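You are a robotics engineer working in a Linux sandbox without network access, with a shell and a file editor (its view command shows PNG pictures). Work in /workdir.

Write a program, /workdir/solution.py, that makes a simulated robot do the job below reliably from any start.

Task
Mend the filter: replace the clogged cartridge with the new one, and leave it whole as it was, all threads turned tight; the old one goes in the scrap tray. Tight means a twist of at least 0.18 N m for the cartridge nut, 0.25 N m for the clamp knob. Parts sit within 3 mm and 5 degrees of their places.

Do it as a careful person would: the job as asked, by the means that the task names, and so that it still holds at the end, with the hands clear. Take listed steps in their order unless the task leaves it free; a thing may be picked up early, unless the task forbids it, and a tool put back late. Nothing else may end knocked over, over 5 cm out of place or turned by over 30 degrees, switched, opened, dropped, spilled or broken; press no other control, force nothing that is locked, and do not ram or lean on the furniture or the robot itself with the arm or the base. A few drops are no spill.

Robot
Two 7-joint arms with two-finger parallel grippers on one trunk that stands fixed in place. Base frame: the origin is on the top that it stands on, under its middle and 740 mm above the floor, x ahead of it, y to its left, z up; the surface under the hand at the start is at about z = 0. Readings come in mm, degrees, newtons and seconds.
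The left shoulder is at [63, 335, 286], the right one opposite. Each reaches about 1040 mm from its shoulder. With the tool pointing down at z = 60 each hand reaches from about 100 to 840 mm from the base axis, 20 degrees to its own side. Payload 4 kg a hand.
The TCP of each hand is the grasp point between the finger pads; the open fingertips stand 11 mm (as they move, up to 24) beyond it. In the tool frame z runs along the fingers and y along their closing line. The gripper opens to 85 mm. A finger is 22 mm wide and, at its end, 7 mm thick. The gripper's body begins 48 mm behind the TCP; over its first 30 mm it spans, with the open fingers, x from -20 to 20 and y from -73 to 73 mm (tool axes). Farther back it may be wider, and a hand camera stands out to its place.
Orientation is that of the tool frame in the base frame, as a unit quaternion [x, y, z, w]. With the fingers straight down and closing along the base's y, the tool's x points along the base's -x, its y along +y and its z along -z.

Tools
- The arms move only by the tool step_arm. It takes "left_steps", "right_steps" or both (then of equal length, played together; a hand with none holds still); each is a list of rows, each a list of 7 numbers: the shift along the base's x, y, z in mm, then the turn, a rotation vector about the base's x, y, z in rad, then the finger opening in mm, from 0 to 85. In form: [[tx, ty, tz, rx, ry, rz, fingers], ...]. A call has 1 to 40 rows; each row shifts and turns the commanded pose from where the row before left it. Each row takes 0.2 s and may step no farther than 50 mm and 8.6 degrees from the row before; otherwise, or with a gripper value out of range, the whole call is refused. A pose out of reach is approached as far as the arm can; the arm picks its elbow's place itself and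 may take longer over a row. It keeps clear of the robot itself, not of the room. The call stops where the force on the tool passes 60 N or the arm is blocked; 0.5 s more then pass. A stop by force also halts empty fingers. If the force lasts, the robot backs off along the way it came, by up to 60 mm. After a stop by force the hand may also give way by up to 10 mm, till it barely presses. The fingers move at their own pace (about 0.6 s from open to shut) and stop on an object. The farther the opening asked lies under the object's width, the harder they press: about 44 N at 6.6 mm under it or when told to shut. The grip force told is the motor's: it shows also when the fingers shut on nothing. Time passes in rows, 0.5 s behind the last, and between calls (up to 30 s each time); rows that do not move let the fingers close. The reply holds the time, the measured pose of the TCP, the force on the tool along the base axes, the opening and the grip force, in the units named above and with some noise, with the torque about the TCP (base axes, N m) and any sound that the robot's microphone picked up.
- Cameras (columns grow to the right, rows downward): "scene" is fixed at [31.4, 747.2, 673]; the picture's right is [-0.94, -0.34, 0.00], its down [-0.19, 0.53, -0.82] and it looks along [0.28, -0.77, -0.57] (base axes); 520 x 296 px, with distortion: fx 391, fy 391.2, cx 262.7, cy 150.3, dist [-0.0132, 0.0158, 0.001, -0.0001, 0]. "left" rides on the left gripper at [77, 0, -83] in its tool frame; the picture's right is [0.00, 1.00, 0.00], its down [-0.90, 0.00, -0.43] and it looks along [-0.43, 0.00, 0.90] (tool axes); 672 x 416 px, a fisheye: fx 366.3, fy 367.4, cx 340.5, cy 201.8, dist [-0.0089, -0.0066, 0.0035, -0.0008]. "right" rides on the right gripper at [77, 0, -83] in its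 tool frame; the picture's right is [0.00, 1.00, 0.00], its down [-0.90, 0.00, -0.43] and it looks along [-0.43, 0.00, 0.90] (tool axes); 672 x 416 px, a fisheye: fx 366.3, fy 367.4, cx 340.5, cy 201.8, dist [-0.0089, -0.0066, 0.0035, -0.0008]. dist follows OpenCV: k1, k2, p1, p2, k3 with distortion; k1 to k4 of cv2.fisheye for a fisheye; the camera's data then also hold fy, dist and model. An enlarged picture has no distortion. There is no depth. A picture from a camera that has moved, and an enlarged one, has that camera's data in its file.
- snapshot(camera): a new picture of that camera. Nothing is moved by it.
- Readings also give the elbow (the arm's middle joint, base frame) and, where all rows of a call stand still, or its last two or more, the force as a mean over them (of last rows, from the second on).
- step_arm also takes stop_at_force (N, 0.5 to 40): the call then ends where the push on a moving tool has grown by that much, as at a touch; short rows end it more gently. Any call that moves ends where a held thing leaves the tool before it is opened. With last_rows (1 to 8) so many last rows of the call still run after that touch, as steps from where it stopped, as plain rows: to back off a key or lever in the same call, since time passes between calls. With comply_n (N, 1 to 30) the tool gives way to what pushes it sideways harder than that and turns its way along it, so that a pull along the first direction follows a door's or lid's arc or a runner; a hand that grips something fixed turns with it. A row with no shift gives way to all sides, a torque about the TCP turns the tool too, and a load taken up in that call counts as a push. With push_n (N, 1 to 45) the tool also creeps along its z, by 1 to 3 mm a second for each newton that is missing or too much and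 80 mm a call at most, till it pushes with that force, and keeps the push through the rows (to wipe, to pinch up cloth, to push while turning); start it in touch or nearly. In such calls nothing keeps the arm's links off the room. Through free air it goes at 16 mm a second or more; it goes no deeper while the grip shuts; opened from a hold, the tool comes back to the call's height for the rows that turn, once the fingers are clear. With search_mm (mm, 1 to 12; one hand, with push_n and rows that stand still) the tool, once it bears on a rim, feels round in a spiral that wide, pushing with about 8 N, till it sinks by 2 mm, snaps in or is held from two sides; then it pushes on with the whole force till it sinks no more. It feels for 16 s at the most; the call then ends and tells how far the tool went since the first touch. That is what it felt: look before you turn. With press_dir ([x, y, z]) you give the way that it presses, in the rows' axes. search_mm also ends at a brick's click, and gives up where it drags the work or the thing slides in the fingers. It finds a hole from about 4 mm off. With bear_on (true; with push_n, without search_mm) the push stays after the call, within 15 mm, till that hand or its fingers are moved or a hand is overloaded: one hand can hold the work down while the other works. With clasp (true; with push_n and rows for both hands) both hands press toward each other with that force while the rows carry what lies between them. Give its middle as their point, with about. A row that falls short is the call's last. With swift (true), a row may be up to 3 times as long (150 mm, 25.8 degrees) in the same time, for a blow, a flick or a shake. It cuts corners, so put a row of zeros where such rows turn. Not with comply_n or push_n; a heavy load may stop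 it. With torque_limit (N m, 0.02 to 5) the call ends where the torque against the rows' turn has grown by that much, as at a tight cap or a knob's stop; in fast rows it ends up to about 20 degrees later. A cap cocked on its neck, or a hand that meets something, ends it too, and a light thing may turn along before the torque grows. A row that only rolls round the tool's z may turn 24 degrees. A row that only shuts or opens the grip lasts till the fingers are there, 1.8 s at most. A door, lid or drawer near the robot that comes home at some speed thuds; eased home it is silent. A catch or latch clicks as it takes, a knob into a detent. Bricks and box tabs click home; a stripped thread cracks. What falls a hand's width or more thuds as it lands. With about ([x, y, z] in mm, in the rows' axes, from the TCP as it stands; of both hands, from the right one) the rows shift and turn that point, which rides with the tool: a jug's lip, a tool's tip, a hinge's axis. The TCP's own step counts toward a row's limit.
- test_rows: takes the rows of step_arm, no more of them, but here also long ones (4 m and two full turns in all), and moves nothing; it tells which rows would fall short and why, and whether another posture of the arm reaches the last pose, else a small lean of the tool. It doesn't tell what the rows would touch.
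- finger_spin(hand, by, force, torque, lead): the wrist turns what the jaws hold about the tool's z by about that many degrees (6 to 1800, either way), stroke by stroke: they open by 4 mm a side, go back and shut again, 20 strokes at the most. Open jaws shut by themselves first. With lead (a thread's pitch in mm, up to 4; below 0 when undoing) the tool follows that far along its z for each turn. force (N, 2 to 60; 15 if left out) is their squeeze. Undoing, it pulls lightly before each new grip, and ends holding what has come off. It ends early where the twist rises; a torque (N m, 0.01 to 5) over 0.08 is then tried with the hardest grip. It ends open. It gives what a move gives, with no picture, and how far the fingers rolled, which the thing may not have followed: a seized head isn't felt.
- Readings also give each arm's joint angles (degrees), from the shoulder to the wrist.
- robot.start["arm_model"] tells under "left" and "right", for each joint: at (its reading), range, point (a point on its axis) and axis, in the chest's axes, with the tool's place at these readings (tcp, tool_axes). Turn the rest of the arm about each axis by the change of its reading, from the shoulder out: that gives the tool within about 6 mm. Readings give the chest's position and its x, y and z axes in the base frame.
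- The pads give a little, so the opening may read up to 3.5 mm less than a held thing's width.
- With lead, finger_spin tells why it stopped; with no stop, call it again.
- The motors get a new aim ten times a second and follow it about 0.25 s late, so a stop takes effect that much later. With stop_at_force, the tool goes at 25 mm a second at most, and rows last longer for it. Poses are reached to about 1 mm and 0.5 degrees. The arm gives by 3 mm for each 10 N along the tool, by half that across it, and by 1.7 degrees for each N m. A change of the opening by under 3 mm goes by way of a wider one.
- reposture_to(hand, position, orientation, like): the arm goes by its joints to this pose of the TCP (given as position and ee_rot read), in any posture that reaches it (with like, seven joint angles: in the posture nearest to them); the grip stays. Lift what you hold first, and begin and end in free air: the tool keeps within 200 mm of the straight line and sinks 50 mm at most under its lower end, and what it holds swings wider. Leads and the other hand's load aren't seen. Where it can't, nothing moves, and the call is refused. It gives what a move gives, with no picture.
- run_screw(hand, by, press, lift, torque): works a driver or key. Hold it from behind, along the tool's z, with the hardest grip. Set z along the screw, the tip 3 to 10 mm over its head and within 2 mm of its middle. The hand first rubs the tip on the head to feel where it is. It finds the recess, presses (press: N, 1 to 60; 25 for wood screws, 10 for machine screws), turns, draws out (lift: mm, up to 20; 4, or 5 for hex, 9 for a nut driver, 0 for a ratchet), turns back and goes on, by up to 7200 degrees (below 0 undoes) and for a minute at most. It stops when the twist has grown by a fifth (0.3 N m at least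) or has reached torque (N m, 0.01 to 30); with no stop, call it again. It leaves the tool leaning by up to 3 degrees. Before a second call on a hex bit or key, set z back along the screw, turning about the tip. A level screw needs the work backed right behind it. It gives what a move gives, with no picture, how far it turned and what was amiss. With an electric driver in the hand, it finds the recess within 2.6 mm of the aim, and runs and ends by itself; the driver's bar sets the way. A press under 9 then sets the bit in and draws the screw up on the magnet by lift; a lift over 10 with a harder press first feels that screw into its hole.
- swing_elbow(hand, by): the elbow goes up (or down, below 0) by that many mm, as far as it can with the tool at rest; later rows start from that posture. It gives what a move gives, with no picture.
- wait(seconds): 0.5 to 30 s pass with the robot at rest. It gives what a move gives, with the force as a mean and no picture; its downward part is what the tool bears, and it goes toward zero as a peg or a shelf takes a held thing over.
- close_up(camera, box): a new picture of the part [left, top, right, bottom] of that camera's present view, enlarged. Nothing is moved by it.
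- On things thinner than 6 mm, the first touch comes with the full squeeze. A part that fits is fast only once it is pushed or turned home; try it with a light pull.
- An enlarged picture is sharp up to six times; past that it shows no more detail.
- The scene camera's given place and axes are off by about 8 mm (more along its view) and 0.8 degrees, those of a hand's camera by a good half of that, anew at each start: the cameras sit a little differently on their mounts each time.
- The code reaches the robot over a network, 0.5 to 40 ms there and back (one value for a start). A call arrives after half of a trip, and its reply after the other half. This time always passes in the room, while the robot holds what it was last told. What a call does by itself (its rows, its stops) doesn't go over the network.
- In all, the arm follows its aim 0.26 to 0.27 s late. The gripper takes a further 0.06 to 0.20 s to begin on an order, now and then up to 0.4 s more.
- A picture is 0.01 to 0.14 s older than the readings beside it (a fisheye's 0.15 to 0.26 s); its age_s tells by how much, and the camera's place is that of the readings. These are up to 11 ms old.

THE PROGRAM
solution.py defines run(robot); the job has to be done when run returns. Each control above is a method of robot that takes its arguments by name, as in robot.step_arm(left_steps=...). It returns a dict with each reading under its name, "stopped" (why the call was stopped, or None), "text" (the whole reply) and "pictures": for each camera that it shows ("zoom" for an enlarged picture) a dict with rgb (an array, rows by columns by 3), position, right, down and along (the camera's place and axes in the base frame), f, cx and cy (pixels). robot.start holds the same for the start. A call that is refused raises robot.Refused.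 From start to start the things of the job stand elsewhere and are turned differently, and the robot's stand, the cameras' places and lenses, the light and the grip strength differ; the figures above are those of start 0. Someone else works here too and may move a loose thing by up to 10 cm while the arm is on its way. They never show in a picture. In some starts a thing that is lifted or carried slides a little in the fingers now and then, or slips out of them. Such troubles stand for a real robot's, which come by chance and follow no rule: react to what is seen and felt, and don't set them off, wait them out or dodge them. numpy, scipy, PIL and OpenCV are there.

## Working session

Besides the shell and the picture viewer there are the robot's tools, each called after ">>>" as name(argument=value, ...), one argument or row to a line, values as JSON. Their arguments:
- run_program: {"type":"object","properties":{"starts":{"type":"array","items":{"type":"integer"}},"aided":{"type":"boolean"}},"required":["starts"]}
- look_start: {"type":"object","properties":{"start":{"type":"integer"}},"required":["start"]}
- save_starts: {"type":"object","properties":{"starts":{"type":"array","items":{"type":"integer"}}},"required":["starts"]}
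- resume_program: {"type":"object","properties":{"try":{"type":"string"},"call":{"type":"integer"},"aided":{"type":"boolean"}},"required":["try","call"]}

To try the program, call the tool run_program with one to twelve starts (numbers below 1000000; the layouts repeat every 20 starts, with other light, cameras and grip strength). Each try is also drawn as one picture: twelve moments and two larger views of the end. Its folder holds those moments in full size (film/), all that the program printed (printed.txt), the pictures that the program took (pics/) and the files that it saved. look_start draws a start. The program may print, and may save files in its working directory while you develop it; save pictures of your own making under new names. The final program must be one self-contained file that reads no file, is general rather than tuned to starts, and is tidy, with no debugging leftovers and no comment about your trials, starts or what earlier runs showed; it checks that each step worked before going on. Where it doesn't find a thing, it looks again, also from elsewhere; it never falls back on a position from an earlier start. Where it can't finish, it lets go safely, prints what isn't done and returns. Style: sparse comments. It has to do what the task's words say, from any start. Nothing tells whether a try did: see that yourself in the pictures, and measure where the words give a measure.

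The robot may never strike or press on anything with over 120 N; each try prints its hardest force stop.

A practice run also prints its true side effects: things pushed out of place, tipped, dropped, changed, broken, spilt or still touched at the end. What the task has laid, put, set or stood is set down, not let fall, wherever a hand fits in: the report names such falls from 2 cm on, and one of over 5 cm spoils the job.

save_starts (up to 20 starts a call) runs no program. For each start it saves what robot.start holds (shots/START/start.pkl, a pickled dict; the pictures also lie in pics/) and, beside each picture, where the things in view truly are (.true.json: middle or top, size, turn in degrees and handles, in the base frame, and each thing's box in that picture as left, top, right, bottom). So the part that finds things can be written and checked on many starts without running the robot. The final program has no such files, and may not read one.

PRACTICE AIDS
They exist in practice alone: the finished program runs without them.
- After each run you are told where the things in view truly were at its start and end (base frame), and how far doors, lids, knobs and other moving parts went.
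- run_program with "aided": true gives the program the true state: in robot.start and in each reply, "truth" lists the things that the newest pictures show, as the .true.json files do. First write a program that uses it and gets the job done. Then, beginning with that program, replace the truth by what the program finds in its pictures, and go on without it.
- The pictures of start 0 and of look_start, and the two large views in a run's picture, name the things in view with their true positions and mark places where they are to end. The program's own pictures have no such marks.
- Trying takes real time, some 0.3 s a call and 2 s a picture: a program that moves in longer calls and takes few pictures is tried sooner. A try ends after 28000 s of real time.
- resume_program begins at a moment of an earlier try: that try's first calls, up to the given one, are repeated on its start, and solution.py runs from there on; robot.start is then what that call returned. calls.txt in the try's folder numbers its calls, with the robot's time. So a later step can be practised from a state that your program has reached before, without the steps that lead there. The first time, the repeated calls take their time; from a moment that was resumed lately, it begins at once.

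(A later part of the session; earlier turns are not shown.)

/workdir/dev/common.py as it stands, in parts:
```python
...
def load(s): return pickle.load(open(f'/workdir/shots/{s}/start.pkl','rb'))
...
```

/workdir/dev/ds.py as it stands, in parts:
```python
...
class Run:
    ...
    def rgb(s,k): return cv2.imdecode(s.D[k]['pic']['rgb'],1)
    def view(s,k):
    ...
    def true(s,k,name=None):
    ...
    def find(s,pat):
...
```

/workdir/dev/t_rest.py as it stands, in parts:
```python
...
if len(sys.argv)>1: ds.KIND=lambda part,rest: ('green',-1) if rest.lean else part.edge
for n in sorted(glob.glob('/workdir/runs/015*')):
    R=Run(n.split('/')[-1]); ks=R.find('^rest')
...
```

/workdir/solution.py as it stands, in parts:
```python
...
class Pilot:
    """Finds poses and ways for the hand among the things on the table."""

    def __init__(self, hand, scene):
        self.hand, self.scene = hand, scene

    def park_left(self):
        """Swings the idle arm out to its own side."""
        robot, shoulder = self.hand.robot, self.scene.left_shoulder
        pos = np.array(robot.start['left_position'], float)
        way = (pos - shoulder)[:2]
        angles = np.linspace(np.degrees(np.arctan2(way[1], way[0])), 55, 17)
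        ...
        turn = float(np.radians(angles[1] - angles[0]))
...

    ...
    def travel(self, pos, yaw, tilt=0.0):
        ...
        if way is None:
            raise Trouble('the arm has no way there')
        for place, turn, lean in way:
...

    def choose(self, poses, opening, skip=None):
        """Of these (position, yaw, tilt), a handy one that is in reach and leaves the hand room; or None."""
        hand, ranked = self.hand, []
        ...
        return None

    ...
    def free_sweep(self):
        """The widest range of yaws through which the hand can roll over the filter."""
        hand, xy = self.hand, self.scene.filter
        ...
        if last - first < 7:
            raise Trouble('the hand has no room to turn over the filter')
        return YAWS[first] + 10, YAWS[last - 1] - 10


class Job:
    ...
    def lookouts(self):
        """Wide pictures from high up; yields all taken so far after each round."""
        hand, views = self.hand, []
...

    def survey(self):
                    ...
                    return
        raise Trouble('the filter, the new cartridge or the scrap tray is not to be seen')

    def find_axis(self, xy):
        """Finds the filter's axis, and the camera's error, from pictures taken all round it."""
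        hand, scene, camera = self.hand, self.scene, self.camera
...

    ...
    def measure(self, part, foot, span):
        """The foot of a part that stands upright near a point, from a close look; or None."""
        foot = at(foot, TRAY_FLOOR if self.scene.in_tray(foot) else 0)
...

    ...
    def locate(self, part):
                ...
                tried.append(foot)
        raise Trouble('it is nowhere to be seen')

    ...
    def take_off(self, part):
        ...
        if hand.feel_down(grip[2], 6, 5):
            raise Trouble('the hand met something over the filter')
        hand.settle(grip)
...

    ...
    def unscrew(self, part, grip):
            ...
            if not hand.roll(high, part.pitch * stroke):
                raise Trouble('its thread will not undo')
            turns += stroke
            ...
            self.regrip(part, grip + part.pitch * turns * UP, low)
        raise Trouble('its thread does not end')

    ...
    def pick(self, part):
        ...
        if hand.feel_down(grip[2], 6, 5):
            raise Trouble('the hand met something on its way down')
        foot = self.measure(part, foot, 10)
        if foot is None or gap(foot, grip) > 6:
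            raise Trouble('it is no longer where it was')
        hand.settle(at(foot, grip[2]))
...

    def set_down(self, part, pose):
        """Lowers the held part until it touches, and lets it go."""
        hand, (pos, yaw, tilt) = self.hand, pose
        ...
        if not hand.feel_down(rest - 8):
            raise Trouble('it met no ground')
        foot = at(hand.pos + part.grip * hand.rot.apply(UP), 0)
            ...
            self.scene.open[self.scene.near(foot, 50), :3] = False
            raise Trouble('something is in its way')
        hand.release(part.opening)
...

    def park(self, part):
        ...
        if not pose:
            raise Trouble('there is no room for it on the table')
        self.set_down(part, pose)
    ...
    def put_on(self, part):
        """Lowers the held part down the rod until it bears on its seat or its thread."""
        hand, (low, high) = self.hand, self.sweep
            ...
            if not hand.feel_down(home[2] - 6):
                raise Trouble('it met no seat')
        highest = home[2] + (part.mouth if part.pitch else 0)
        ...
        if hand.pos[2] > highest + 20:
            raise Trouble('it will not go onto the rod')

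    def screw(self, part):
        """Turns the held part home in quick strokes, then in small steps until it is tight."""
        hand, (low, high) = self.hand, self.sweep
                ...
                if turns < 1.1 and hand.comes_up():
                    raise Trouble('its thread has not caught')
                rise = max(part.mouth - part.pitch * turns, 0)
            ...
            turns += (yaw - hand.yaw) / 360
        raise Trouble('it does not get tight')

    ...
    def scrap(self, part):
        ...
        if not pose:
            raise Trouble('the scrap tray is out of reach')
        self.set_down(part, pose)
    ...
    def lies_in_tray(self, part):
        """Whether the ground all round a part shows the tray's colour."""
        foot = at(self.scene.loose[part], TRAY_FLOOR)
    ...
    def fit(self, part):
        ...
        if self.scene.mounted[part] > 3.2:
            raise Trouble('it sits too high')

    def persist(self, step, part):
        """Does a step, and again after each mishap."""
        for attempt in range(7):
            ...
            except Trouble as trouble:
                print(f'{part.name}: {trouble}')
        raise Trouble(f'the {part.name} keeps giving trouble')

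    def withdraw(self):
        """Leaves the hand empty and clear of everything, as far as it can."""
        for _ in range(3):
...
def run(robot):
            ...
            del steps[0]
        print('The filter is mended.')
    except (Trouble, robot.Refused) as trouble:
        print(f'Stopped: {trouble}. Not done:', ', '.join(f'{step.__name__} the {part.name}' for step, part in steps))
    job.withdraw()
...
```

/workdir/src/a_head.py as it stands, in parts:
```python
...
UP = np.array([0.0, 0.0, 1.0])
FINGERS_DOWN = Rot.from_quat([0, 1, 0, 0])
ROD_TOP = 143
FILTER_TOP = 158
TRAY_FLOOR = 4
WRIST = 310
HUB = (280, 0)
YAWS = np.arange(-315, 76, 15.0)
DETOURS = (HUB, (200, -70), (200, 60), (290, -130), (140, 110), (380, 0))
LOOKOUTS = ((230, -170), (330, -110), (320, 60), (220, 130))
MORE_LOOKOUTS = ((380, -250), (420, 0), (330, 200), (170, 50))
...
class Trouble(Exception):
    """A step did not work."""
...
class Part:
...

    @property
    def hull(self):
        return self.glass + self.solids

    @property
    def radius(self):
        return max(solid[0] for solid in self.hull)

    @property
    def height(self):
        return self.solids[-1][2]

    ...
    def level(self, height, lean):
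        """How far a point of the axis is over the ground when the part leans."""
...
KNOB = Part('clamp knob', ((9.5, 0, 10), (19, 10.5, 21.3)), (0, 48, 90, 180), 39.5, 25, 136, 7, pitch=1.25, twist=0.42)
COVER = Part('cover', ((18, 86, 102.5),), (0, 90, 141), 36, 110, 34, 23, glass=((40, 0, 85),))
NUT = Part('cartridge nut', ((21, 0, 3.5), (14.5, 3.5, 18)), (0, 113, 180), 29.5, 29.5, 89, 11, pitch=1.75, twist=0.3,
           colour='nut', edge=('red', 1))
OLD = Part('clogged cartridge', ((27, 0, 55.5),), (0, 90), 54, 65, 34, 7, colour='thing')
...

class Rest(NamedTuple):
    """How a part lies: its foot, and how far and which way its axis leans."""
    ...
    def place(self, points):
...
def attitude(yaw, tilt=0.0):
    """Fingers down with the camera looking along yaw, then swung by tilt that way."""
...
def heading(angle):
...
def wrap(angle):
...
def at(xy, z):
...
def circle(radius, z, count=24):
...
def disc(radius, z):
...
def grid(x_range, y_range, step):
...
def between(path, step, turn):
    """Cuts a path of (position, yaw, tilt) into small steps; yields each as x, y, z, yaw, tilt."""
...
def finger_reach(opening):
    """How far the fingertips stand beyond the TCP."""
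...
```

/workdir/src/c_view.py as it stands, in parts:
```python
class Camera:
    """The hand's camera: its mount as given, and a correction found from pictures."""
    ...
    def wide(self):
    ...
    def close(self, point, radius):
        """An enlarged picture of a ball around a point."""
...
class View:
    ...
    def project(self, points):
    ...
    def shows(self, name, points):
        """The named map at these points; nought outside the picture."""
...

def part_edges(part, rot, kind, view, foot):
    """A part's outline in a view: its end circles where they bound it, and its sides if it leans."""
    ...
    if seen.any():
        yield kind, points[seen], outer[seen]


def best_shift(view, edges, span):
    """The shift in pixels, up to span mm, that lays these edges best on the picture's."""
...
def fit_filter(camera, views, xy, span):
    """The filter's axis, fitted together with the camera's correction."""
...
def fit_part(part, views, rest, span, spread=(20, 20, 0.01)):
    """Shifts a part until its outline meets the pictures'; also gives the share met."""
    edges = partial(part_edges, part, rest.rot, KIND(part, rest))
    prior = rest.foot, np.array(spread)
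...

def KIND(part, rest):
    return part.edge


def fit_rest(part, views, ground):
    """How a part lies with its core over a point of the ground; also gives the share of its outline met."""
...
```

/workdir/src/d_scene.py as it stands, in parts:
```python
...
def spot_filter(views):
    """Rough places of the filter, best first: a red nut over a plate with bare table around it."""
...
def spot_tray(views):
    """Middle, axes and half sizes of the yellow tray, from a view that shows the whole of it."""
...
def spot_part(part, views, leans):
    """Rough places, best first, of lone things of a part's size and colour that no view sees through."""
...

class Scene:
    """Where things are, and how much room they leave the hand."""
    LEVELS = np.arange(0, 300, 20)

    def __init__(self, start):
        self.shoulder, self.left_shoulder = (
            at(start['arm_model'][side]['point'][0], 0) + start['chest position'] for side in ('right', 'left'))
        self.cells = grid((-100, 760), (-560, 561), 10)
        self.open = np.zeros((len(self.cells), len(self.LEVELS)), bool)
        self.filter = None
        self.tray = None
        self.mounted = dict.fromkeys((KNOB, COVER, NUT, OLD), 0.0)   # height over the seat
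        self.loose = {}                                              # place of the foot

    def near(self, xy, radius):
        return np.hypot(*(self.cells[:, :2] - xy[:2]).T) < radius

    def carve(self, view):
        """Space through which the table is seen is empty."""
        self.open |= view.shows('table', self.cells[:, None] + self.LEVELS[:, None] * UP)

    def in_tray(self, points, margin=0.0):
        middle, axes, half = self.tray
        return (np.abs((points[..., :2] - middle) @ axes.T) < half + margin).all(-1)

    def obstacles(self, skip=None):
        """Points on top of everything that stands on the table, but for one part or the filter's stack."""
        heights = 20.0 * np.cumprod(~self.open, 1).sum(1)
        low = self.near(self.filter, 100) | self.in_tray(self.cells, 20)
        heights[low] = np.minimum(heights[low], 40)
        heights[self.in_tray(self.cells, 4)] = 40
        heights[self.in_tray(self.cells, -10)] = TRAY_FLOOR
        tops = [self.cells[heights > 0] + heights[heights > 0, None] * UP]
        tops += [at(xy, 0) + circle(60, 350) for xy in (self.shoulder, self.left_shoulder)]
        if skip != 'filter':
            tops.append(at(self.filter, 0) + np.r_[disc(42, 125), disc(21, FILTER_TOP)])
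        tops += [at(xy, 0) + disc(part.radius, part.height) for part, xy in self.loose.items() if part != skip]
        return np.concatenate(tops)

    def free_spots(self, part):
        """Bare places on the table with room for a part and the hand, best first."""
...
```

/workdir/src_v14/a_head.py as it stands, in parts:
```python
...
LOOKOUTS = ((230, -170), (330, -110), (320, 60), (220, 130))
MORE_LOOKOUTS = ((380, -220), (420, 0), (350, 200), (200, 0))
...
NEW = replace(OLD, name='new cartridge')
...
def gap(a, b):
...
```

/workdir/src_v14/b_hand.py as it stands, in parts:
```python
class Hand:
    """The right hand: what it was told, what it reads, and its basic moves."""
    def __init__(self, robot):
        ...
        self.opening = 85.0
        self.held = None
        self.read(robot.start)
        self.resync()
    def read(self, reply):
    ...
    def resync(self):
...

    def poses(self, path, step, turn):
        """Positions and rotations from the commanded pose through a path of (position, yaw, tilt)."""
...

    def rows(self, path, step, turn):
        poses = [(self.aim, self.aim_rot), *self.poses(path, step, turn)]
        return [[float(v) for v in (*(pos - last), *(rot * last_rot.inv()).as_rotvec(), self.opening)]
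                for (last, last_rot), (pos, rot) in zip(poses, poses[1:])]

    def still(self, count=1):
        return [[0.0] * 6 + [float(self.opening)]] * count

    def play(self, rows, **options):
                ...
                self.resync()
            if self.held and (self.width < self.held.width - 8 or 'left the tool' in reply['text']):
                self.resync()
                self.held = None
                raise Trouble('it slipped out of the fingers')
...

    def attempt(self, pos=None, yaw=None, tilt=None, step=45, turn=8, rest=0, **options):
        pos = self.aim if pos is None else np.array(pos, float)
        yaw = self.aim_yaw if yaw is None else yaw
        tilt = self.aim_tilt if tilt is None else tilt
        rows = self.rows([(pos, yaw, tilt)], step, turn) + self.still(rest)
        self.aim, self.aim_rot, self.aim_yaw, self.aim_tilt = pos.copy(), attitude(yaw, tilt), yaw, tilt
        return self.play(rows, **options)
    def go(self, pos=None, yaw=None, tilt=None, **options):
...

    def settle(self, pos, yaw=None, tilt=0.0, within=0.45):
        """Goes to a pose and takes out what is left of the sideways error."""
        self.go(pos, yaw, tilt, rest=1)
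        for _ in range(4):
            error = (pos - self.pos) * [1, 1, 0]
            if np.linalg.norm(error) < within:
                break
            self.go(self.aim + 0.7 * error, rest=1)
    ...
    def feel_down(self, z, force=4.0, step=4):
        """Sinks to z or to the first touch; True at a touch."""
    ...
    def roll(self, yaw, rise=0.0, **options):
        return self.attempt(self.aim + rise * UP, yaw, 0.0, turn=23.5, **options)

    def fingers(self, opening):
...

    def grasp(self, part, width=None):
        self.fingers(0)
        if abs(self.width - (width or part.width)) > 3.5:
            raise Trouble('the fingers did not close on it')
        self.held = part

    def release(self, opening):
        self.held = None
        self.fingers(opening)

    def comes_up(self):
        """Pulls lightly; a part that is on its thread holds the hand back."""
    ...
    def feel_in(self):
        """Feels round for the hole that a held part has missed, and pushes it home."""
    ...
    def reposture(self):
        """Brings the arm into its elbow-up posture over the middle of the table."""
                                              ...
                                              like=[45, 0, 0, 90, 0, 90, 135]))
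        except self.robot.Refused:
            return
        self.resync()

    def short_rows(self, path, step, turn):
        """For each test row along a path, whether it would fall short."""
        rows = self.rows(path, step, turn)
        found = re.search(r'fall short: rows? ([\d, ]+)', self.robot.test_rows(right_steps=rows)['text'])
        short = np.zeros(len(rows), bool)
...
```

View /workdir/view/a.png

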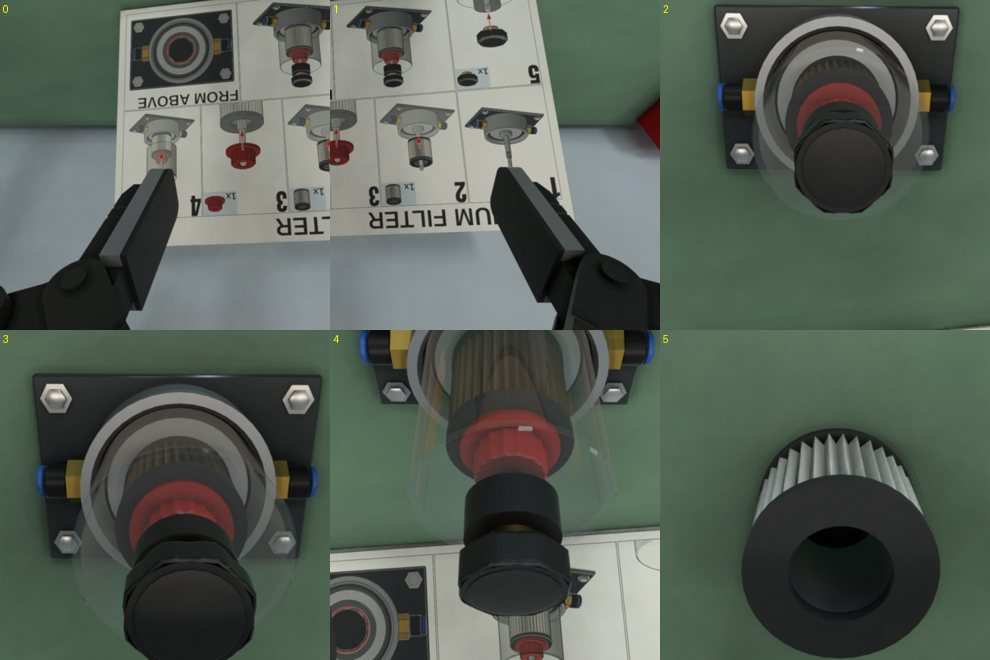

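```bash
cd /workdir && python - <<'EOF'
import re
def sub(path, old, new):
    s=open(path).read(); assert s.count(old)==1,(path,old,s.count(old)); open(path,'w').write(s.replace(old,new))

# ---- head
a='src/a_head.py'
sub(a,'''    @property
    def opening(self):
        return min(85, self.width + 28)

    @property
    def points(self):
        """The core, then points all over the hull."""
        return np.vstack([self.core * UP, *(disc(r, z) for r, *ends in self.hull for z in ends)])
''','''    @property
    def points(self):
        """The core, then points all over the hull."""
        discs = [disc(r, z) for r, low, high in self.hull for z in np.linspace(low, high, 2 + int(high - low) // 40)]
        return np.vstack([self.core * UP, *discs])

    @property
    def hold(self):
        """The upright part held from above."""
        return Hold(self, FINGERS_DOWN.apply(self.points - self.grip * UP), self.width)
''')
sub(a,'''class Rest(NamedTuple):''','''class Hold(NamedTuple):
    """A part in the fingers: its points in the tool's frame, its width, and the hand's tilt when it is taken."""
    part: Part
    points: np.ndarray
    width: float
    tilt: float = 0.0

    @property
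    def opening(self):
        return min(85, self.width + 28)


class Rest(NamedTuple):''')
sub(a,'''YAWS = np.arange(-315, 76, 15.0)
''','''YAWS = np.arange(-315, 76, 15.0)
TILTS = np.arange(-70, 46, 5.0)
''')

# ---- hand
b='src/b_hand.py'
sub(b,'''        self.held = None
        self.read(robot.start)''','''        self.hold = None
        self.read(robot.start)''')
s=open(b).read()
i,j=s.index('    def poses('),s.index('    def still(')
s=s[:i]+'''    def rows(self, path, step, turn):
        """Rows from the commanded pose through a path of (position, yaw, tilt)."""
        steps = list(between([(self.aim, self.aim_yaw, self.aim_tilt), *path], step, turn)) or [np.r_[path[-1]]]
        poses = [(self.aim, self.aim_rot), *((pose[:3], attitude(*pose[3:])) for pose in steps)]
        return [[float(v) for v in (*(pos - last), *(rot * last_rot.inv()).as_rotvec(), self.opening)]
                for (last, last_rot), (pos, rot) in zip(poses, poses[1:])]

'''+s[j:]
open(b,'w').write(s)
sub(b,'''            if self.held and (self.width < self.held.width - 8 or 'left the tool' in reply['text']):
                self.resync()
                self.held = None''','''            if self.hold and (self.width < self.hold.width - 9 or 'left the tool' in reply['text']):
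                self.resync()
                self.hold = None''')
sub(b,'''    def settle(self, pos, yaw=None, tilt=0.0, within=0.45):
        """Goes to a pose and takes out what is left of the sideways error."""
        self.go(pos, yaw, tilt, rest=1)
        for _ in range(4):
            error = (pos - self.pos) * [1, 1, 0]
            if np.linalg.norm(error) < within:
                break''','''    def settle(self, pos, tilt=0.0):
        """Goes to a pose and takes out what is left of the sideways error."""
        self.go(pos, tilt=tilt, rest=1)
        for _ in range(4):
            error = (pos - self.pos) * [1, 1, 0]
            if np.linalg.norm(error) < 0.45:
                break''')
sub(b,'''    def grasp(self, part, width=None):
        self.fingers(0)
        if abs(self.width - (width or part.width)) > 3.5:
            raise Trouble('the fingers did not close on it')
        self.held = part

    def release(self, opening):
        self.held = None
        self.fingers(opening)
''','''    def grasp(self, hold):
        self.fingers(0)
        if abs(self.width - hold.width) > 4:
            raise Trouble('the fingers did not close on it')
        self.hold = hold

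    def release(self, opening=None):
        opening, self.hold = opening or self.hold.opening, None
        self.fingers(opening)
''')
sub(b,'''        except self.robot.Refused:
            return
        self.resync()''','''        except self.robot.Refused:
            return
        self.yaw = wrap(self.yaw)
        self.resync()''')
sub(b,'''        rows = self.rows(path, step, turn)
        found''','''        rows = self.rows(path, step, turn)[:40]
        found''')

# ---- view
c='src/c_view.py'
sub(c,'''def KIND(part, rest):
    return part.edge


''','')
sub(c,'edges = partial(part_edges, part, rest.rot, KIND(part, rest))','edges = partial(part_edges, part, rest.rot)')
sub(c,'def part_edges(part, rot, kind, view, foot):','def part_edges(part, rot, view, foot):')
sub(c,'''        yield kind, points[seen], outer[seen]


def best_shift''','''        yield part.edge, points[seen], outer[seen]


def best_shift''')

# ---- scene
d='src/d_scene.py'
s=open(d).read()
s=s[:s.index('class Scene:')]+'''class Scene:
    """Where things are, and how much room they leave the hand."""
    LEVELS = np.arange(0, 300, 20)

    def __init__(self, start):
        self.shoulder, self.left_shoulder = (
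            at(start['arm_model'][side]['point'][0], 0) + start['chest position'] for side in ('right', 'left'))
        mast = [disc(22, 110 + 4 * back) - [10 + back, 0, 0] for back in range(0, 141, 20)]
        arms = [at(xy, 0) + disc(60, 350) for xy in (self.shoulder, self.left_shoulder)]
        self.trunk = np.vstack([grid((-130, 61), (-50, 51), 10) + 135 * UP, *mast, *arms])
        self.cells = grid((-100, 760), (-560, 561), 10)
        self.open = np.zeros((len(self.cells), len(self.LEVELS)), bool)
        self.filter = None
        self.tray = None
        self.mounted = dict.fromkeys((KNOB, COVER, NUT, OLD), 0.0)   # height over the seat
        self.loose = {}                                              # points, the core first

    def near(self, xy, radius):
        return np.hypot(*(self.cells[:, :2] - xy[:2]).T) < radius

    def carve(self, view):
        """Space through which the table is seen is empty."""
        self.open |= view.shows('table', self.cells[:, None] + self.LEVELS[:, None] * UP)

    def in_tray(self, points, margin=0.0):
        middle, axes, half = self.tray
        return (np.abs((points[..., :2] - middle) @ axes.T) < half + margin).all(-1)

    def ground(self, point):
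        return at(point, TRAY_FLOOR if self.in_tray(point) else 0)

    def obstacles(self, skip=None):
        """Points on top of everything that stands on the table, but for one part or the filter's stack."""
        heights = 20.0 * np.cumprod(~self.open, 1).sum(1)
        plate = self.near(self.filter, 100)
        heights[(self.cells[:, 0] < 110) & ~plate] = 0
        low = plate | self.in_tray(self.cells, 20)
        heights[low] = np.minimum(heights[low], 40)
        heights[self.in_tray(self.cells, 4)] = 40
        heights[self.in_tray(self.cells, -10)] = 0
        tops = [self.cells[heights > 0] + heights[heights > 0, None] * UP, self.trunk]
        if skip != 'filter':
            tops.append(at(self.filter, 0) + np.r_[disc(42, 125), disc(21, FILTER_TOP if KNOB in self.mounted else ROD_TOP)])
        return np.vstack(tops + [points for part, points in self.loose.items() if part != skip])

    def free_spots(self, part):
        """Bare places on the table with room for a part and the hand, best first."""
        tops = self.obstacles(part)
        places = grid((100, 520), (-400, 400), 15)
        reach = np.hypot(*(places - self.shoulder)[:, :2].T)
        need = part.radius + np.interp(tops[:, 2], [20, 60, 100, 200], [50, 60, 85, 110])
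        spare = np.array([(np.hypot(*(tops - p)[:, :2].T) - need).min() for p in places])
        cost = np.hypot(*(places[:, :2] - self.filter).T) + 20 * np.maximum(-spare, 0) + 2 * np.maximum(380 - reach, 0)
        return [places[k] for k in np.argsort(cost) if spare[k] > -30 and 320 < reach[k] < 620]


def hand_balls(opening, load=()):
    """Balls in the tool's frame that wrap the hand, its camera, the wrist and a load."""
    side, tip = opening / 2, finger_reach(opening)
    half = [(0, side + 3, tip - 9, 10), (0, side + 6, -10, 13), (0, side + 16, -35, 17),
            (0, max(side + 10, 35), -63, 22), (0, 20, -63, 22)]
    whole = [(45, 0, -100, 25), (77, 0, -95, 30), (0, 0, -115, 48), (0, 0, -190, 48), (0, 0, -260, 50), (0, 0, -320, 58)]
    return np.array(half + [(x, -y, z, r) for x, y, z, r in half] + whole + [(*point, 3) for point in load], float)


def within_span(tops, centres):
    """The obstacles that are not far to the side of these points."""
    low, high = centres[:, :2].min(0) - 90, centres[:, :2].max(0) + 90
    return tops[((tops[:, :2] > low) & (tops[:, :2] < high)).all(1)]


def clearance(tops, balls, pos, yaw, tilt=0.0):
    """Room that the obstacles leave the hand in a pose, and the table its body."""
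    centres = pos + attitude(yaw, tilt).apply(balls[:, :3])
    way = centres[:, None] - within_span(tops, centres)
    way[..., 2] = np.maximum(way[..., 2], 0)
    table = np.where(balls[:, 2] < -50, centres[:, 2], 200)
    return (np.minimum(np.linalg.norm(way, axis=2).min(1, initial=200), table) - balls[:, 3]).min()


def headroom(tops, balls, pose, margin, floor):
    """The least height of the TCP at which the hand clears the obstacles by a margin, and a floor."""
    centres = at(pose, 0) + attitude(*pose[3:]).apply(balls[:, :3])
    tops = within_span(tops, centres)
    under = (balls[:, 3:] + margin) ** 2 - ((centres[:, None, :2] - tops[:, :2]) ** 2).sum(2)
    over = np.where(under > 0, tops[:, 2] + np.sqrt(np.abs(under)), 0).max(1, initial=0)
    return (np.maximum(over, floor + balls[:, 3]) - centres[:, 2]).max()


def finger_place(part, solid, turn, leans):
    """Where in a part's frame the fingertips hold a solid best, clear of wider ones and of the table; and how well."""
    radius, low, high = solid
    tips = (low + high) / 2 * UP + turn.apply(grid((-14, 15), (-6, 15), 1)[:, [0, 2, 1]])
    x, _, z = np.moveaxis(tips[:, None] + turn.apply(grid((-11, 12), (-36, 1), 2)[:, [0, 2, 1]]), -1, 0)
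    contact = ((np.abs(x) < 5) & (z > low) & (z < high)).sum(1) / (2.5 * np.clip(high - low, 6, 25))
    for r, bottom, top in part.hull:
        if r > radius:
            contact[((np.abs(x) < r + 2) & (z > bottom - 2) & (z < top + 2)).any(1)] = 0
    for lean in leans:
        angle = np.radians(lean)
        contact[part.level(0, lean) + (z * np.cos(angle) - x * np.sin(angle)).min(1) < 1.5] = 0
    return tips[contact.argmax()], min(contact.max(), 1)


def regrasps(part, lean):
    """Ways to stand a leaning part more upright, best first: the hold, the hand's yaw from the lean, and its last tilt."""
    goals = [0, 15, *(goal for goal in part.leans if 0 < goal <= lean)]
    ranked = []
    for solid, side, tilt, goal in product({part.solids[-1], max(part.solids)}, (1, -1), TILTS, goals):
        last = tilt + side * (lean - goal)
        if TILTS[0] <= last <= TILTS[-1]:
            turn = Rest(UP, lean).rot.inv() * attitude(90 - 90 * side, tilt)
            tip, contact = finger_place(part, solid, turn, (lean, goal))
            if contact > 0.45:
                points = turn.inv().apply(part.points - tip) + finger_reach(2 * solid[0]) * UP
                strain = max(max(tilt, last) / TILTS[-1], min(tilt, last) / TILTS[0])
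                ranked.append((goal / 3 + 15 * strain - 20 * contact, Hold(part, points, 2 * solid[0], tilt), 90 - 90 * side, last))
    return [way[1:] for way in sorted(ranked, key=lambda way: way[0])]
'''
open(d,'w').write(s)
EOF
cat > src/e_pilot.py <<'EOF'


def corners_of(poses):
    """Of a chain of x, y, z, yaw, tilt, those where it bends and the last, as (position, yaw, tilt)."""
    steps = np.diff(poses, axis=0)
    lengths = np.linalg.norm(steps, axis=1)
    moving = lengths > 1e-3
    ways = steps[moving] / lengths[moving, None]
    bends = poses[1:][moving][:-1][(ways[1:] * ways[:-1]).sum(1) < 0.9999]
    return [(pose[:3], *pose[3:]) for pose in (*bends, poses[-1])]


class Pilot:
    """Finds poses and ways for the hand among the things on the table."""

    def __init__(self, hand, scene):
        self.hand, self.scene = hand, scene

    def park_left(self):
        """Swings the idle arm out to its own side."""
        robot, shoulder = self.hand.robot, self.scene.left_shoulder
        pos = np.array(robot.start['left_position'], float)
        way = (pos - shoulder)[:2]
        angles = np.linspace(np.degrees(np.arctan2(way[1], way[0])), 55, 17)
        radii, levels = np.linspace(np.linalg.norm(way), 330, 17), np.linspace(pos[2], 430, 17)
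        path = [at(shoulder, z) + r * heading(a) for a, r, z in zip(angles, radii, levels)]
        turn = float(np.radians(angles[1] - angles[0]))
        robot.step_arm(left_steps=[[*map(float, d), 0.0, 0.0, turn, 85.0] for d in np.diff(path, axis=0)])

    def profile(self, tops, path):
        """Gives a path the least heights that clear everything, rising once and sinking once: its cost and corners."""
        hand, first, last = self.hand, np.r_[path[0]], np.r_[path[-1]]
        balls, floor = (hand_balls(hand.hold.width, hand.hold.points), 55) if hand.hold else (hand_balls(hand.opening), 110)
        poses = np.array([first, *between([(at(xy, 0), yaw, tilt) for xy, yaw, tilt in path], 20, 15), last])
        ramp = 4 * np.arange(len(poses))
        rooms = [max(clearance(tops, balls, *end), 3) - 1 for end in (path[0], path[-1])]
        margins = np.minimum(np.minimum(rooms[0] + ramp, rooms[1] + np.r_[ramp[-2::-1], 0]), 15)
        needs = np.array([headroom(tops, balls, pose, margin, floor) for pose, margin in zip(poses, margins)])
        needs = np.minimum(needs.min() + 40 * np.ceil((needs - needs.min() - 1) / 40), needs.max())
        needs = np.r_[first[2], np.maximum(needs[:-1], needs[1:]), last[2]]
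        levels = np.minimum(np.maximum.accumulate(needs), np.maximum.accumulate(needs[::-1])[::-1])
        chain = np.repeat(poses, 2, axis=0)
        chain[:, 2] = np.repeat(levels, 2)[1:-1]
        return 8 * len(poses) + levels.max() - max(first[2], last[2]), corners_of(chain)

    def route(self, pos, yaw, tilt=0.0):
        """A short, low way to a pose that is in reach all along; or None."""
        hand, tops = self.hand, self.scene.obstacles()
        here, slack = hand.aim, float(np.clip(hand.aim_yaw, -230, 10))

        def turning_at(one, other):
            between_yaw = yaw if one is other else slack
            return self.profile(tops, [(here, hand.aim_yaw, hand.aim_tilt), (one, hand.aim_yaw, 0), (one, between_yaw, 0),
                                       (other, between_yaw, 0), (other, yaw, 0), (pos, yaw, tilt)])

        ways = [turning_at(pos, pos), turning_at(here, here), turning_at(here, pos)]
        ways += [turning_at(*pair) for via in DETOURS for pair in ((via, via), (here, via), (via, pos))]
        ways.sort(key=lambda way: way[0])
        return next((way for _, way in ways if not hand.short_rows(way, 150, 60).any()), None)

    def travel(self, pos, yaw, tilt=0.0):
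        hand, way = self.hand, self.route(pos, yaw, tilt)
        if way is None:
            raise Trouble('the arm has no way there')
        for pose in way:
            rolling = abs(pose[1] - hand.aim_yaw) > 0.01 and abs(pose[2] - hand.aim_tilt) < 0.01
            hand.go(*pose, step=16 if hand.hold else 45, turn=23.5 if rolling else 8)

    def go_aloft(self):
        if self.hand.aim[2] < 320:
            self.travel(at(HUB, 370), float(np.clip(self.hand.aim_yaw, -230, 10)))

    def choose(self, poses, opening, skip=None):
        """Of these (position, yaw, tilt), a handy one that is in reach and leaves the hand room; or None."""
        hand, ranked = self.hand, []
        tops, balls = self.scene.obstacles(skip), hand_balls(opening)
        for pos, yaw, tilt in poses:
            room = clearance(tops, balls, pos, yaw, tilt)
            if room > -2 and 268 < np.linalg.norm(pos - WRIST * attitude(yaw, tilt).apply(UP) - self.scene.shoulder) < 725:
                ranked.append((abs(yaw - hand.aim_yaw) / 25 + abs(tilt) / 3 - min(room, 28), pos, float(yaw), float(tilt)))
        for _, pos, yaw, tilt in sorted(ranked, key=lambda p: p[0])[:14]:
            there = [(at(HUB, 270), hand.aim_yaw, 0), (at(HUB, 270), yaw, 0), (pos + 60 * UP, yaw, tilt), (pos, yaw, tilt)]
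            if not hand.short_rows(there, 1000, 80)[-2:].any() and self.route(pos, yaw, tilt):
                return pos, yaw, tilt
        return None

    def stance(self, hold, ground, tilts=(0,)):
        """A pose in which a held part touches the ground with its core over a point; or None."""
        poses = []
        for yaw, tilt in product((self.hand.aim_yaw, *YAWS[1:-1]), tilts):
            points = attitude(yaw, tilt).apply(hold.points)
            poses.append((ground - at(points[0], points[:, 2].min()), yaw, tilt))
        return self.choose(poses, hold.opening, hold.part)

    def parking(self, hold, tilt):
        """A pose in which to leave a held part on the table; or None."""
        poses = (self.stance(hold, spot, (tilt,)) for spot in self.scene.free_spots(hold.part)[:60:3])
        return next(filter(None, poses), None)

    def viewpoint(self, point, yaws):
        """A pose from which the camera sees a point of the ground well; or None."""
        poses = [(point + 20 * UP - 180 * attitude(yaw, tilt).apply(UP), yaw, tilt)
                 for yaw, tilt in product(yaws, (0, -15, 15, -30, 30))]
        return self.choose(poses, 85)

    def free_sweep(self):
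        """The widest range of yaws through which the hand can roll over the filter."""
        hand, xy = self.hand, self.scene.filter
        tops = self.scene.obstacles('filter')
        free = np.array([clearance(tops, hand_balls(60), at(xy, 99), yaw) > 10 for yaw in YAWS])
        here = int(np.abs(YAWS - hand.aim_yaw).argmin())
        for z, (end, order) in product((99, 135, 190, 280), ((0, -1), (-1, 1))):
            short = hand.short_rows([(at(xy, z), YAWS[here], 0), (at(xy, z), YAWS[end], 0)], 1000, 15)
            free[here::order] &= ~short[-len(YAWS[here::order]):]
        edges = np.flatnonzero(np.diff(np.r_[0, free, 0])).reshape(-1, 2)
        first, last = max(edges, key=np.diff) if len(edges) else (0, 0)
        if last - first < 7:
            raise Trouble('the hand has no room to turn over the filter')
        return YAWS[first] + 10, YAWS[last - 1] - 10
EOF
cat > dev/t_regrasp.py <<'EOF'
from ds import *
for part in (KNOB,COVER,NUT,OLD):
    for lean in part.leans[1:]:
        t0=time.time(); W=regrasps(part,lean)
        print(part.name,lean,len(W),round(time.time()-t0,1),[(h.width,int(h.tilt),int(l),y,int(lean-(l-h.tilt)*(1 if y==0 else -1))) for h,y,l in W[:5]])
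EOF
python dev/t_regrasp.py
```

```text
clamp knob 48 110 0.4 [(38, -30, 18, 0, 0), (38, 20, -28, 180, 0), (38, 15, -33, 180, 0), (38, -35, 13, 0, 0), (38, -25, 23, 0, 0)]
clamp knob 90 108 0.4 [(38, -55, 35, 0, 0), (38, 35, -55, 180, 0), (38, -60, 30, 0, 0), (38, 30, -60, 180, 0), (38, -50, 40, 0, 0)]
clamp knob 180 60 0.2 [(38, -55, 35, 0, 90), (38, 35, -55, 180, 90), (38, -60, 30, 0, 90), (38, 30, -60, 180, 90), (38, -50, 40, 0, 90)]
cover 90 63 0.4 [(36, -55, 35, 0, 0), (36, 35, -55, 180, 0), (36, -60, 30, 0, 0), (36, 30, -60, 180, 0), (36, -50, 40, 0, 0)]
cover 141 18 0.3 [(36, -50, 1, 0, 90), (36, -55, -4, 0, 90), (36, -45, 6, 0, 90), (36, -60, -9, 0, 90), (36, -65, -14, 0, 90)]
cartridge nut 113 87 0.5 [(29.0, 45, -68, 180, 0), (29.0, 35, -63, 180, 15), (29.0, 40, -58, 180, 15), (29.0, 30, -68, 180, 15), (29.0, -70, 43, 0, 0)]
cartridge nut 180 68 0.6 [(42, -45, 22, 0, 113), (42, -40, 27, 0, 113), (42, 25, -42, 180, 113), (42, 30, -37, 180, 113), (42, 20, -47, 180, 113)]
clogged cartridge 90 78 0.3 [(54, -55, 35, 0, 0), (54, 35, -55, 180, 0), (54, -60, 30, 0, 0), (54, 30, -60, 180, 0), (54, -50, 40, 0, 0)]
```

```bash
cd /workdir && python - <<'EOF'
def sub(path, old, new):
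    s=open(path).read(); assert s.count(old)==1,(path,old,s.count(old)); open(path,'w').write(s.replace(old,new))
b='src/b_hand.py'
sub(b,'''    def attempt(self, pos=None, yaw=None, tilt=None, step=45, turn=8, rest=0, **options):
''','''    def attempt(self, pos=None, yaw=None, tilt=None, step=45, rest=0, **options):
''')
sub(b,'''        rows = self.rows([(pos, yaw, tilt)], step, turn) + self.still(rest)
''','''        rolling = tilt == 0 and self.aim_rot.apply(UP)[2] < 1e-9 - 1 and np.linalg.norm(pos - self.aim) < 5
        rows = self.rows([(pos, yaw, tilt)], step, 23.5 if rolling else 8) + self.still(rest)
''')
sub(b,"yaw, 0.0, turn=23.5, **options)","yaw, 0.0, **options)")
e='src/e_pilot.py'
sub(e,'''            rolling = abs(pose[1] - hand.aim_yaw) > 0.01 and abs(pose[2] - hand.aim_tilt) < 0.01
            hand.go(*pose, step=16 if hand.hold else 45, turn=23.5 if rolling else 8)
''','''            hand.go(*pose, step=16 if hand.hold else 45)
''')
EOF
cat > src/f_job.py <<'EOF'


class Job:
    def __init__(self, robot):
        self.robot = robot
        self.hand = Hand(robot)
        self.camera = Camera(self.hand)
        self.scene = Scene(robot.start)
        self.pilot = Pilot(self.hand, self.scene)
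        self.sweep = None

    # Looking

    def lookouts(self):
        """Wide pictures from high up; yields all taken so far after each round."""
        hand, views = self.hand, []
        hand.fingers(85)
        for places, yaw in ((LOOKOUTS, 0.0), (MORE_LOOKOUTS, -180.0), (MORE_LOOKOUTS, -90.0)):
            self.pilot.go_aloft()
            hand.attempt(at(HUB, 370), tilt=0)
            hand.roll(yaw)
            for xy in places:
                hand.attempt(at(xy, 500) - attitude(yaw, -20).apply(self.camera.place), yaw, -20)
                views.append(self.camera.wide())
                self.scene.carve(views[-1])
            yield views

    def survey(self):
        scene = self.scene
        for views in self.lookouts():
            scene.tray = spot_tray(views) or scene.tray
            cartridges = [foot for score, foot in spot_part(NEW, views, [0]) if score > 0.4]
            if scene.tray and cartridges:
                scene.loose[NEW] = cartridges[0] + NEW.points
                scene.open[scene.near(cartridges[0], 50)] = True
                if any(self.find_axis(xy) for xy in spot_filter(views)[:2]):
                    return
        raise Trouble('the filter, the new cartridge or the scrap tray is not to be seen')

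    def find_axis(self, xy):
        """Finds the filter's axis, and the camera's error, from pictures taken all round it."""
        hand, scene, camera = self.hand, self.scene, self.camera
        scene.filter, camera.fix = xy, np.zeros(6)
        self.pilot.go_aloft()
        hand.go(at(HUB, 330), tilt=0)
        hand.roll(-180)
        self.sweep = low, high = self.pilot.free_sweep()
        yaws = np.linspace(min(high, low + 240), low, 4)
        self.pilot.travel(at(xy, 280), yaws[0])
        views = [camera.close(at(xy, 50), 80)]
        scene.filter, met = fit_filter(camera, views, xy, 22)
        if met > 0.6:
            hand.go(at(scene.filter, 190))
            for yaw in yaws:
                hand.roll(yaw)
                views.append(camera.close(at(scene.filter, 65), 70))
            scene.filter, met = fit_filter(camera, views, scene.filter, 12)
        return met > 0.6

    def find_tray(self):
        tray = next(filter(None, map(spot_tray, self.lookouts())), None)
        if not tray:
            raise Trouble('the scrap tray is not to be seen')
        self.scene.tray = tray

    def height_on_filter(self, part):
        """How far over its seat a part sits, seen from two sides; None if it is not seen on the rod."""
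        hand, (low, high) = self.hand, self.sweep
        seat = at(self.scene.filter, part.seat)
        first = float(np.clip(hand.aim_yaw, low, high))
        second = max(first - 150, low) if first - low > high - first else min(first + 150, high)
        self.pilot.travel(at(seat, 200), first)
        views = [self.camera.close(seat + part.core * UP, 55)]
        hand.roll(second)
        views.append(self.camera.close(seat + part.core * UP, 55))
        fits = [fit_part(part, views, Rest(seat + rise * UP), 3, (2, 2, 10)) for rise in (0, 8)]
        rest, met = max(fits, key=lambda fit: fit[1])
        return max(rest.foot[2] - part.seat, 0) if met > 0.55 else None

    def measure(self, part, near, span):
        """The foot of a part that stands upright near a point, from a close look; or None."""
        foot = self.scene.ground(near)
        view = self.camera.close(foot + part.core * UP, part.solids[0][0] + span + 25)
        rest, met = fit_part(part, [view], Rest(foot), span)
        return rest.foot if met > 0.68 else None

    def inspect(self, part, near):
        """How a part rests near a point, seen from two sides; None if it is not there."""
        ground, views, yaws = self.scene.ground(near), [], YAWS[1:-1]
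        for _ in range(2):
            pose = self.pilot.viewpoint(ground, yaws)
            if pose:
                self.pilot.travel(*pose)
                views.append(self.camera.close(ground + part.height / 2 * UP, part.height / 2 + 55))
                yaws = yaws[np.abs(wrap(yaws - pose[1])) > 70]
        rest, met = fit_rest(part, views, ground) if views else (None, 0)
        if met < (0.55 if rest and rest.lean else 0.68):
            return None
        self.scene.loose[part] = rest.place(part.points)
        return rest

    def locate(self, part):
        """How a part rests, where it was left or else wherever it is found; None if it is on the filter."""
        scene = self.scene
        if part in scene.mounted:
            return None
        self.hand.fingers(85)
        if part in scene.loose:
            rest = self.inspect(part, scene.loose[part][0])
            if rest:
                return rest
            del scene.loose[part]
        else:
            height = self.height_on_filter(part)
            if height is not None:
                scene.mounted[part] = height
                return None
        tried = [points[0] for points in scene.loose.values()]
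        for views in self.lookouts():
            guesses = [near for _, near in spot_part(part, views, part.leans) if all(gap(near, t) > 30 for t in tried)]
            for near in guesses[:3]:
                rest = self.inspect(part, near)
                if rest:
                    return rest
                tried.append(near)
        raise Trouble('it is nowhere to be seen')

    def lies_in_tray(self, part):
        """Whether the ground all round a part shows the tray's colour."""
        foot = at(self.scene.loose[part][0], TRAY_FLOOR)
        view, ring = self.camera.close(foot, 80), foot + circle(part.radius + 8, 10, 48)
        return view.shows('tray', ring).sum() > max(12, 5 * view.shows('table', ring).sum())

    # Taking and leaving

    def take(self, part):
        """Gets a part into the hand, upright, from wherever it is."""
        for _ in range(6):
            rest = self.locate(part)
            if not rest:
                return self.take_off(part)
            if not rest.lean:
                return self.pick(part, rest.foot)
            self.turn_up(part, rest)
        raise Trouble('it will not stand upright')

    def take_off(self, part):
        hand, (low, high) = self.hand, self.sweep
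        grip = at(self.scene.filter, part.seat + part.grip + self.scene.mounted[part])
        hand.opening = part.hold.opening
        self.pilot.travel(at(grip, max(185, grip[2] + 25)), low if part.pitch else float(np.clip(hand.aim_yaw, low, high)))
        del self.scene.mounted[part]
        if hand.feel_down(grip[2], 6, 5):
            raise Trouble('the hand met something over the filter')
        hand.settle(grip)
        hand.grasp(part.hold)
        if part.pitch:
            self.unscrew(part, grip)
        self.lift_off(part)

    def lift_off(self, part):
        self.hand.go(at(self.hand.aim, ROD_TOP + 22 + part.grip), step=12)

    def unscrew(self, part, grip):
        hand, (low, high) = self.hand, self.sweep
        turns = 0.0
        while turns < 10:
            stroke = (high - hand.aim_yaw) / 360
            if not hand.roll(high, part.pitch * stroke):
                raise Trouble('its thread will not undo')
            turns += stroke
            if hand.comes_up():
                return
            self.regrip(part, grip + part.pitch * turns * UP, low)
        raise Trouble('its thread does not end')

    def regrip(self, part, grip, yaw):
        hand = self.hand
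        hand.release(part.width + 10)
        hand.roll(yaw)
        hand.settle(grip)
        hand.grasp(part.hold)

    def reach_for(self, hold, pose):
        """Brings the open fingers, along their length, to either side of a loose part."""
        hand, (pos, yaw, tilt) = self.hand, pose
        hand.opening = hold.opening
        self.pilot.travel(pos - 40 * attitude(yaw, tilt).apply(UP), yaw, tilt)
        if not hand.attempt(pos, step=5, stop_at_force=6):
            raise Trouble('the hand met something on its way down')

    def lift(self, hold):
        self.hand.grasp(hold)
        del self.scene.loose[hold.part]
        self.hand.go(self.hand.aim + 40 * UP, step=12)

    def pick(self, part, foot):
        pose = self.pilot.stance(part.hold, foot)
        if not pose:
            return self.turn_up(part, Rest(foot)) or self.take(part)
        self.reach_for(part.hold, pose)
        found = self.measure(part, foot, 10)
        if found is None or gap(found, foot) > 6:
            raise Trouble('it is no longer where it was')
        self.hand.settle(at(found, pose[0][2]))
        self.lift(part.hold)

    def turn_up(self, part, rest):
        """Takes hold of a part as it lies, and stands it on a free place as upright as the hand can."""
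        pilot, core = self.pilot, rest.place(part.core * UP)
        for hold, side, last in regrasps(part, rest.lean):
            yaws = [yaw for yaw in rest.way + side + np.arange(-720, 1, 360 if rest.lean % 180 else 15) if YAWS[0] < yaw < YAWS[-1]]
            poses = [(core - attitude(yaw, hold.tilt).apply(hold.points[0]), yaw, hold.tilt) for yaw in yaws]
            pose = pilot.choose(poses, hold.opening, part)
            if pose and pilot.parking(hold, last):
                self.reach_for(hold, pose)
                self.hand.settle(pose[0], hold.tilt)
                self.lift(hold)
                self.park(last)
                pilot.go_aloft()
                self.hand.reposture()
                return
        raise Trouble('the hand cannot get at it')

    def set_down(self, pose):
        """Lowers the held part until it touches, and lets it go."""
        hand, scene, (pos, yaw, tilt) = self.hand, self.scene, pose
        self.pilot.travel(pos + 55 * UP, yaw, tilt)
        if not hand.feel_down(pos[2] - 8):
            raise Trouble('it met no ground')
        points = at(hand.pos, pos[2]) + hand.rot.apply(hand.hold.points)
        if hand.pos[2] > pos[2] + 16:
            scene.open[scene.near(points[0], 50), :3] = False
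            raise Trouble('something is in its way')
        scene.loose[hand.hold.part] = points
        hand.release()
        hand.back_off()

    def park(self, tilt=0):
        pose = self.pilot.parking(self.hand.hold, tilt)
        if not pose:
            raise Trouble('there is no room for it on the table')
        self.set_down(pose)

    def let_go(self):
        """Frees the hand: a part that is fast stays on the filter, any other is left on the table."""
        hand, hold = self.hand, self.hand.hold
        if hold and gap(hand.pos, self.scene.filter) < 15 and hand.pos[2] < ROD_TOP + 10 + hold.part.grip:
            if hold.part.pitch and not hand.comes_up():
                hand.release()
            else:
                self.lift_off(hold.part)
        if hand.hold:
            self.park(hold.tilt)
        elif hand.aim[2] < 190:
            hand.fingers(max(hand.width + 15, 60))
            hand.back_off()

    # Fitting

    def put_on(self, part):
        """Lowers the held part down the rod until it bears on its seat or its thread."""
        hand, (low, high) = self.hand, self.sweep
        home = at(self.scene.filter, part.seat + part.grip)
        top = at(home, ROD_TOP + 22 + part.grip)
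        self.pilot.travel(top, high if part.pitch else float(np.clip(hand.aim_yaw, low, high)))
        hand.settle(top)
        for z in sorted({ROD_TOP + part.grip + 5, home[2] + part.mouth + 5, home[2] + 14}, reverse=True):
            if hand.feel_down(z):
                break
            hand.settle(at(home, z))
        else:
            if not hand.feel_down(home[2] - 6):
                raise Trouble('it met no seat')
        highest = home[2] + (part.mouth if part.pitch else 0)
        for _ in range(2):
            if hand.pos[2] > highest + 2.5:
                hand.feel_in()
        if hand.pos[2] > highest + 20:
            raise Trouble('it will not go onto the rod')

    def screw(self, part):
        """Turns the held part home in quick strokes, then in small steps until it is tight."""
        hand, (low, high) = self.hand, self.sweep
        hand.go(hand.aim - UP)
        turns, twists = 0.0, None
        while turns < 9 and len(twists or ()) < 40:
            if hand.aim_yaw < low + 8:
                if turns < 1.1 and hand.comes_up():
                    raise Trouble('its thread has not caught')
                rise = max(part.mouth - part.pitch * turns, 0)
                self.regrip(part, at(self.scene.filter, part.seat + part.grip + rise), high)
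            yaw = hand.yaw
            if twists is None:
                if not hand.roll(low, -part.pitch * (hand.aim_yaw - low) / 360, torque_limit=0.12):
                    twists = []
            else:
                hand.roll(hand.aim_yaw - 4)
                twists.append(hand.torque)
                if sum(twist > part.twist for twist in twists) == 2:
                    return
                if len(twists) > 10 and np.mean(twists[-8:]) < 0.08:
                    twists = None
            turns += (yaw - hand.yaw) / 360
        raise Trouble('it does not get tight')

    # The steps; each can start afresh from wherever a mishap has left its part

    def remove(self, part):
        if not self.locate(part):
            self.take_off(part)
            self.park()

    def scrap(self, part):
        scene = self.scene
        if self.locate(part):
            if self.lies_in_tray(part):
                return
            self.find_tray()
        self.take(part)
        middle = at(scene.tray[0], TRAY_FLOOR)
        outward = at(middle - scene.shoulder, 0) / gap(middle, scene.shoulder)
        pose = (self.pilot.stance(part.hold, middle)
                or self.pilot.stance(part.hold, middle + 18 * outward, (0, -7, 7, -14, 14, -20, 20)))
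        if not pose:
            raise Trouble('the scrap tray is out of reach')
        self.set_down(pose)
        if self.measure(part, scene.loose[part][0], 22) is None or not self.lies_in_tray(part):
            raise Trouble('it is not seen in the scrap tray')

    def fit(self, part):
        self.take(part)
        self.put_on(part)
        if part.pitch:
            self.screw(part)
        self.hand.release()
        self.scene.mounted[part] = self.height_on_filter(part) or 0.0
        if self.scene.mounted[part] > 3.5:
            raise Trouble('it sits too high')

    def persist(self, step, part):
        """Does a step, and again after each mishap."""
        for attempt in range(7):
            try:
                if attempt:
                    self.let_go()
                return step(part)
            except Trouble as trouble:
                print(f'{part.name}: {trouble}')
        raise Trouble(f'the {part.name} keeps giving trouble')

    def withdraw(self):
        """Leaves the hand empty and clear of everything, as far as it can."""
        for _ in range(3):
            with suppress(Trouble, self.robot.Refused):
                self.let_go()
                return self.pilot.go_aloft()


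def run(robot):
    job = Job(robot)
    steps = [(job.remove, KNOB), (job.remove, COVER), (job.remove, NUT), (job.scrap, OLD),
             (job.fit, NEW), (job.fit, NUT), (job.fit, COVER), (job.fit, KNOB)]
    try:
        job.pilot.park_left()
        job.hand.reposture()
        job.survey()
        while steps:
            job.persist(*steps[0])
            del steps[0]
        print('The filter is mended.')
    except (Trouble, robot.Refused) as trouble:
        print(f'Stopped: {trouble}. Not done:', ', '.join(f'{step.__name__} the {part.name}' for step, part in steps))
    job.withdraw()
EOF
cat > dev/t_brass.py <<'EOF'
from ds import *
for n in sorted(glob.glob('/workdir/runs/015*')):
    R=Run(n.split('/')[-1])
    for k in R.find('knob'):
        t=R.true(k)
        if not t or 'rest' not in R.D[k]['tag'] and 'measure' not in R.D[k]['tag']: continue
        v=R.view(k); ring=at(t['centre'],0)+circle(6.5,21.3)
        px=np.clip(np.rint(v.project(ring)).astype(int),0,v.size-1)
        print(R.name[9:],k,R.D[k]['tag'][:7],t['tilt'],'tray %.2f dark %.2f'%(v.shows('tray',ring).mean(),v.shows('dark',ring).mean()),'red %.2f'%np.median(v.shows('red',ring)),'light %.2f'%np.median(v.shows('light',ring)),np.median(v.rgb[px[:,1],px[:,0]],0).round())
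EOF
python dev/t_brass.py | awk 'NR%2==1 || /rest/'
```

```text
1 10 measure 0 tray 0.00 dark 1.00 red 0.04 light -0.62 [77. 74. 69.]
1 13 measure 0 tray 0.00 dark 0.71 red 0.04 light -0.37 [77. 74. 70.]
1 16 measure 0 tray 0.00 dark 1.00 red 0.04 light -0.51 [87. 84. 79.]
14 10 measure 0 tray 0.00 dark 1.00 red -0.06 light -0.61 [49. 53. 54.]
14 13 measure 0 tray 0.00 dark 1.00 red -0.06 light -0.60 [48. 53. 53.]
14 16 rest cl 180 tray 1.00 dark 0.00 red 0.15 light -0.07 [133. 112.  52.]
14 17 rest cl 180 tray 0.00 dark 0.00 red 0.01 light 0.53 [223. 221. 146.]
17 10 measure 0 tray 0.00 dark 1.00 red -0.02 light -0.63 [62. 63. 63.]
17 13 measure 0 tray 0.00 dark 1.00 red -0.02 light -0.55 [66. 67. 67.]
17 16 rest cl 180 tray 1.00 dark 0.00 red 0.18 light -0.03 [177. 146.  68.]
17 17 rest cl 180 tray 0.00 dark 0.00 red -0.00 light 0.42 [255. 255. 162.]
4 10 measure 0 tray 0.00 dark 1.00 red 0.02 light -0.73 [47. 46. 42.]
4 13 rest cl 180 tray 1.00 dark 0.00 red 0.21 light -0.11 [163. 130.  55.]
4 14 rest cl 180 tray 0.00 dark 0.00 red 0.00 light 0.56 [249. 248. 217.]
6 10 measure 0 tray 0.00 dark 1.00 red -0.05 light -0.51 [58. 62. 63.]
6 13 measure 0 tray 0.00 dark 1.00 red -0.06 light -0.62 [46. 50. 51.]
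6 16 rest cl 180 tray 1.00 dark 0.00 red 0.16 light -0.04 [144. 120.  57.]
6 17 rest cl 180 tray 0.00 dark 0.00 red -0.00 light 0.50 [255. 255. 176.]
```

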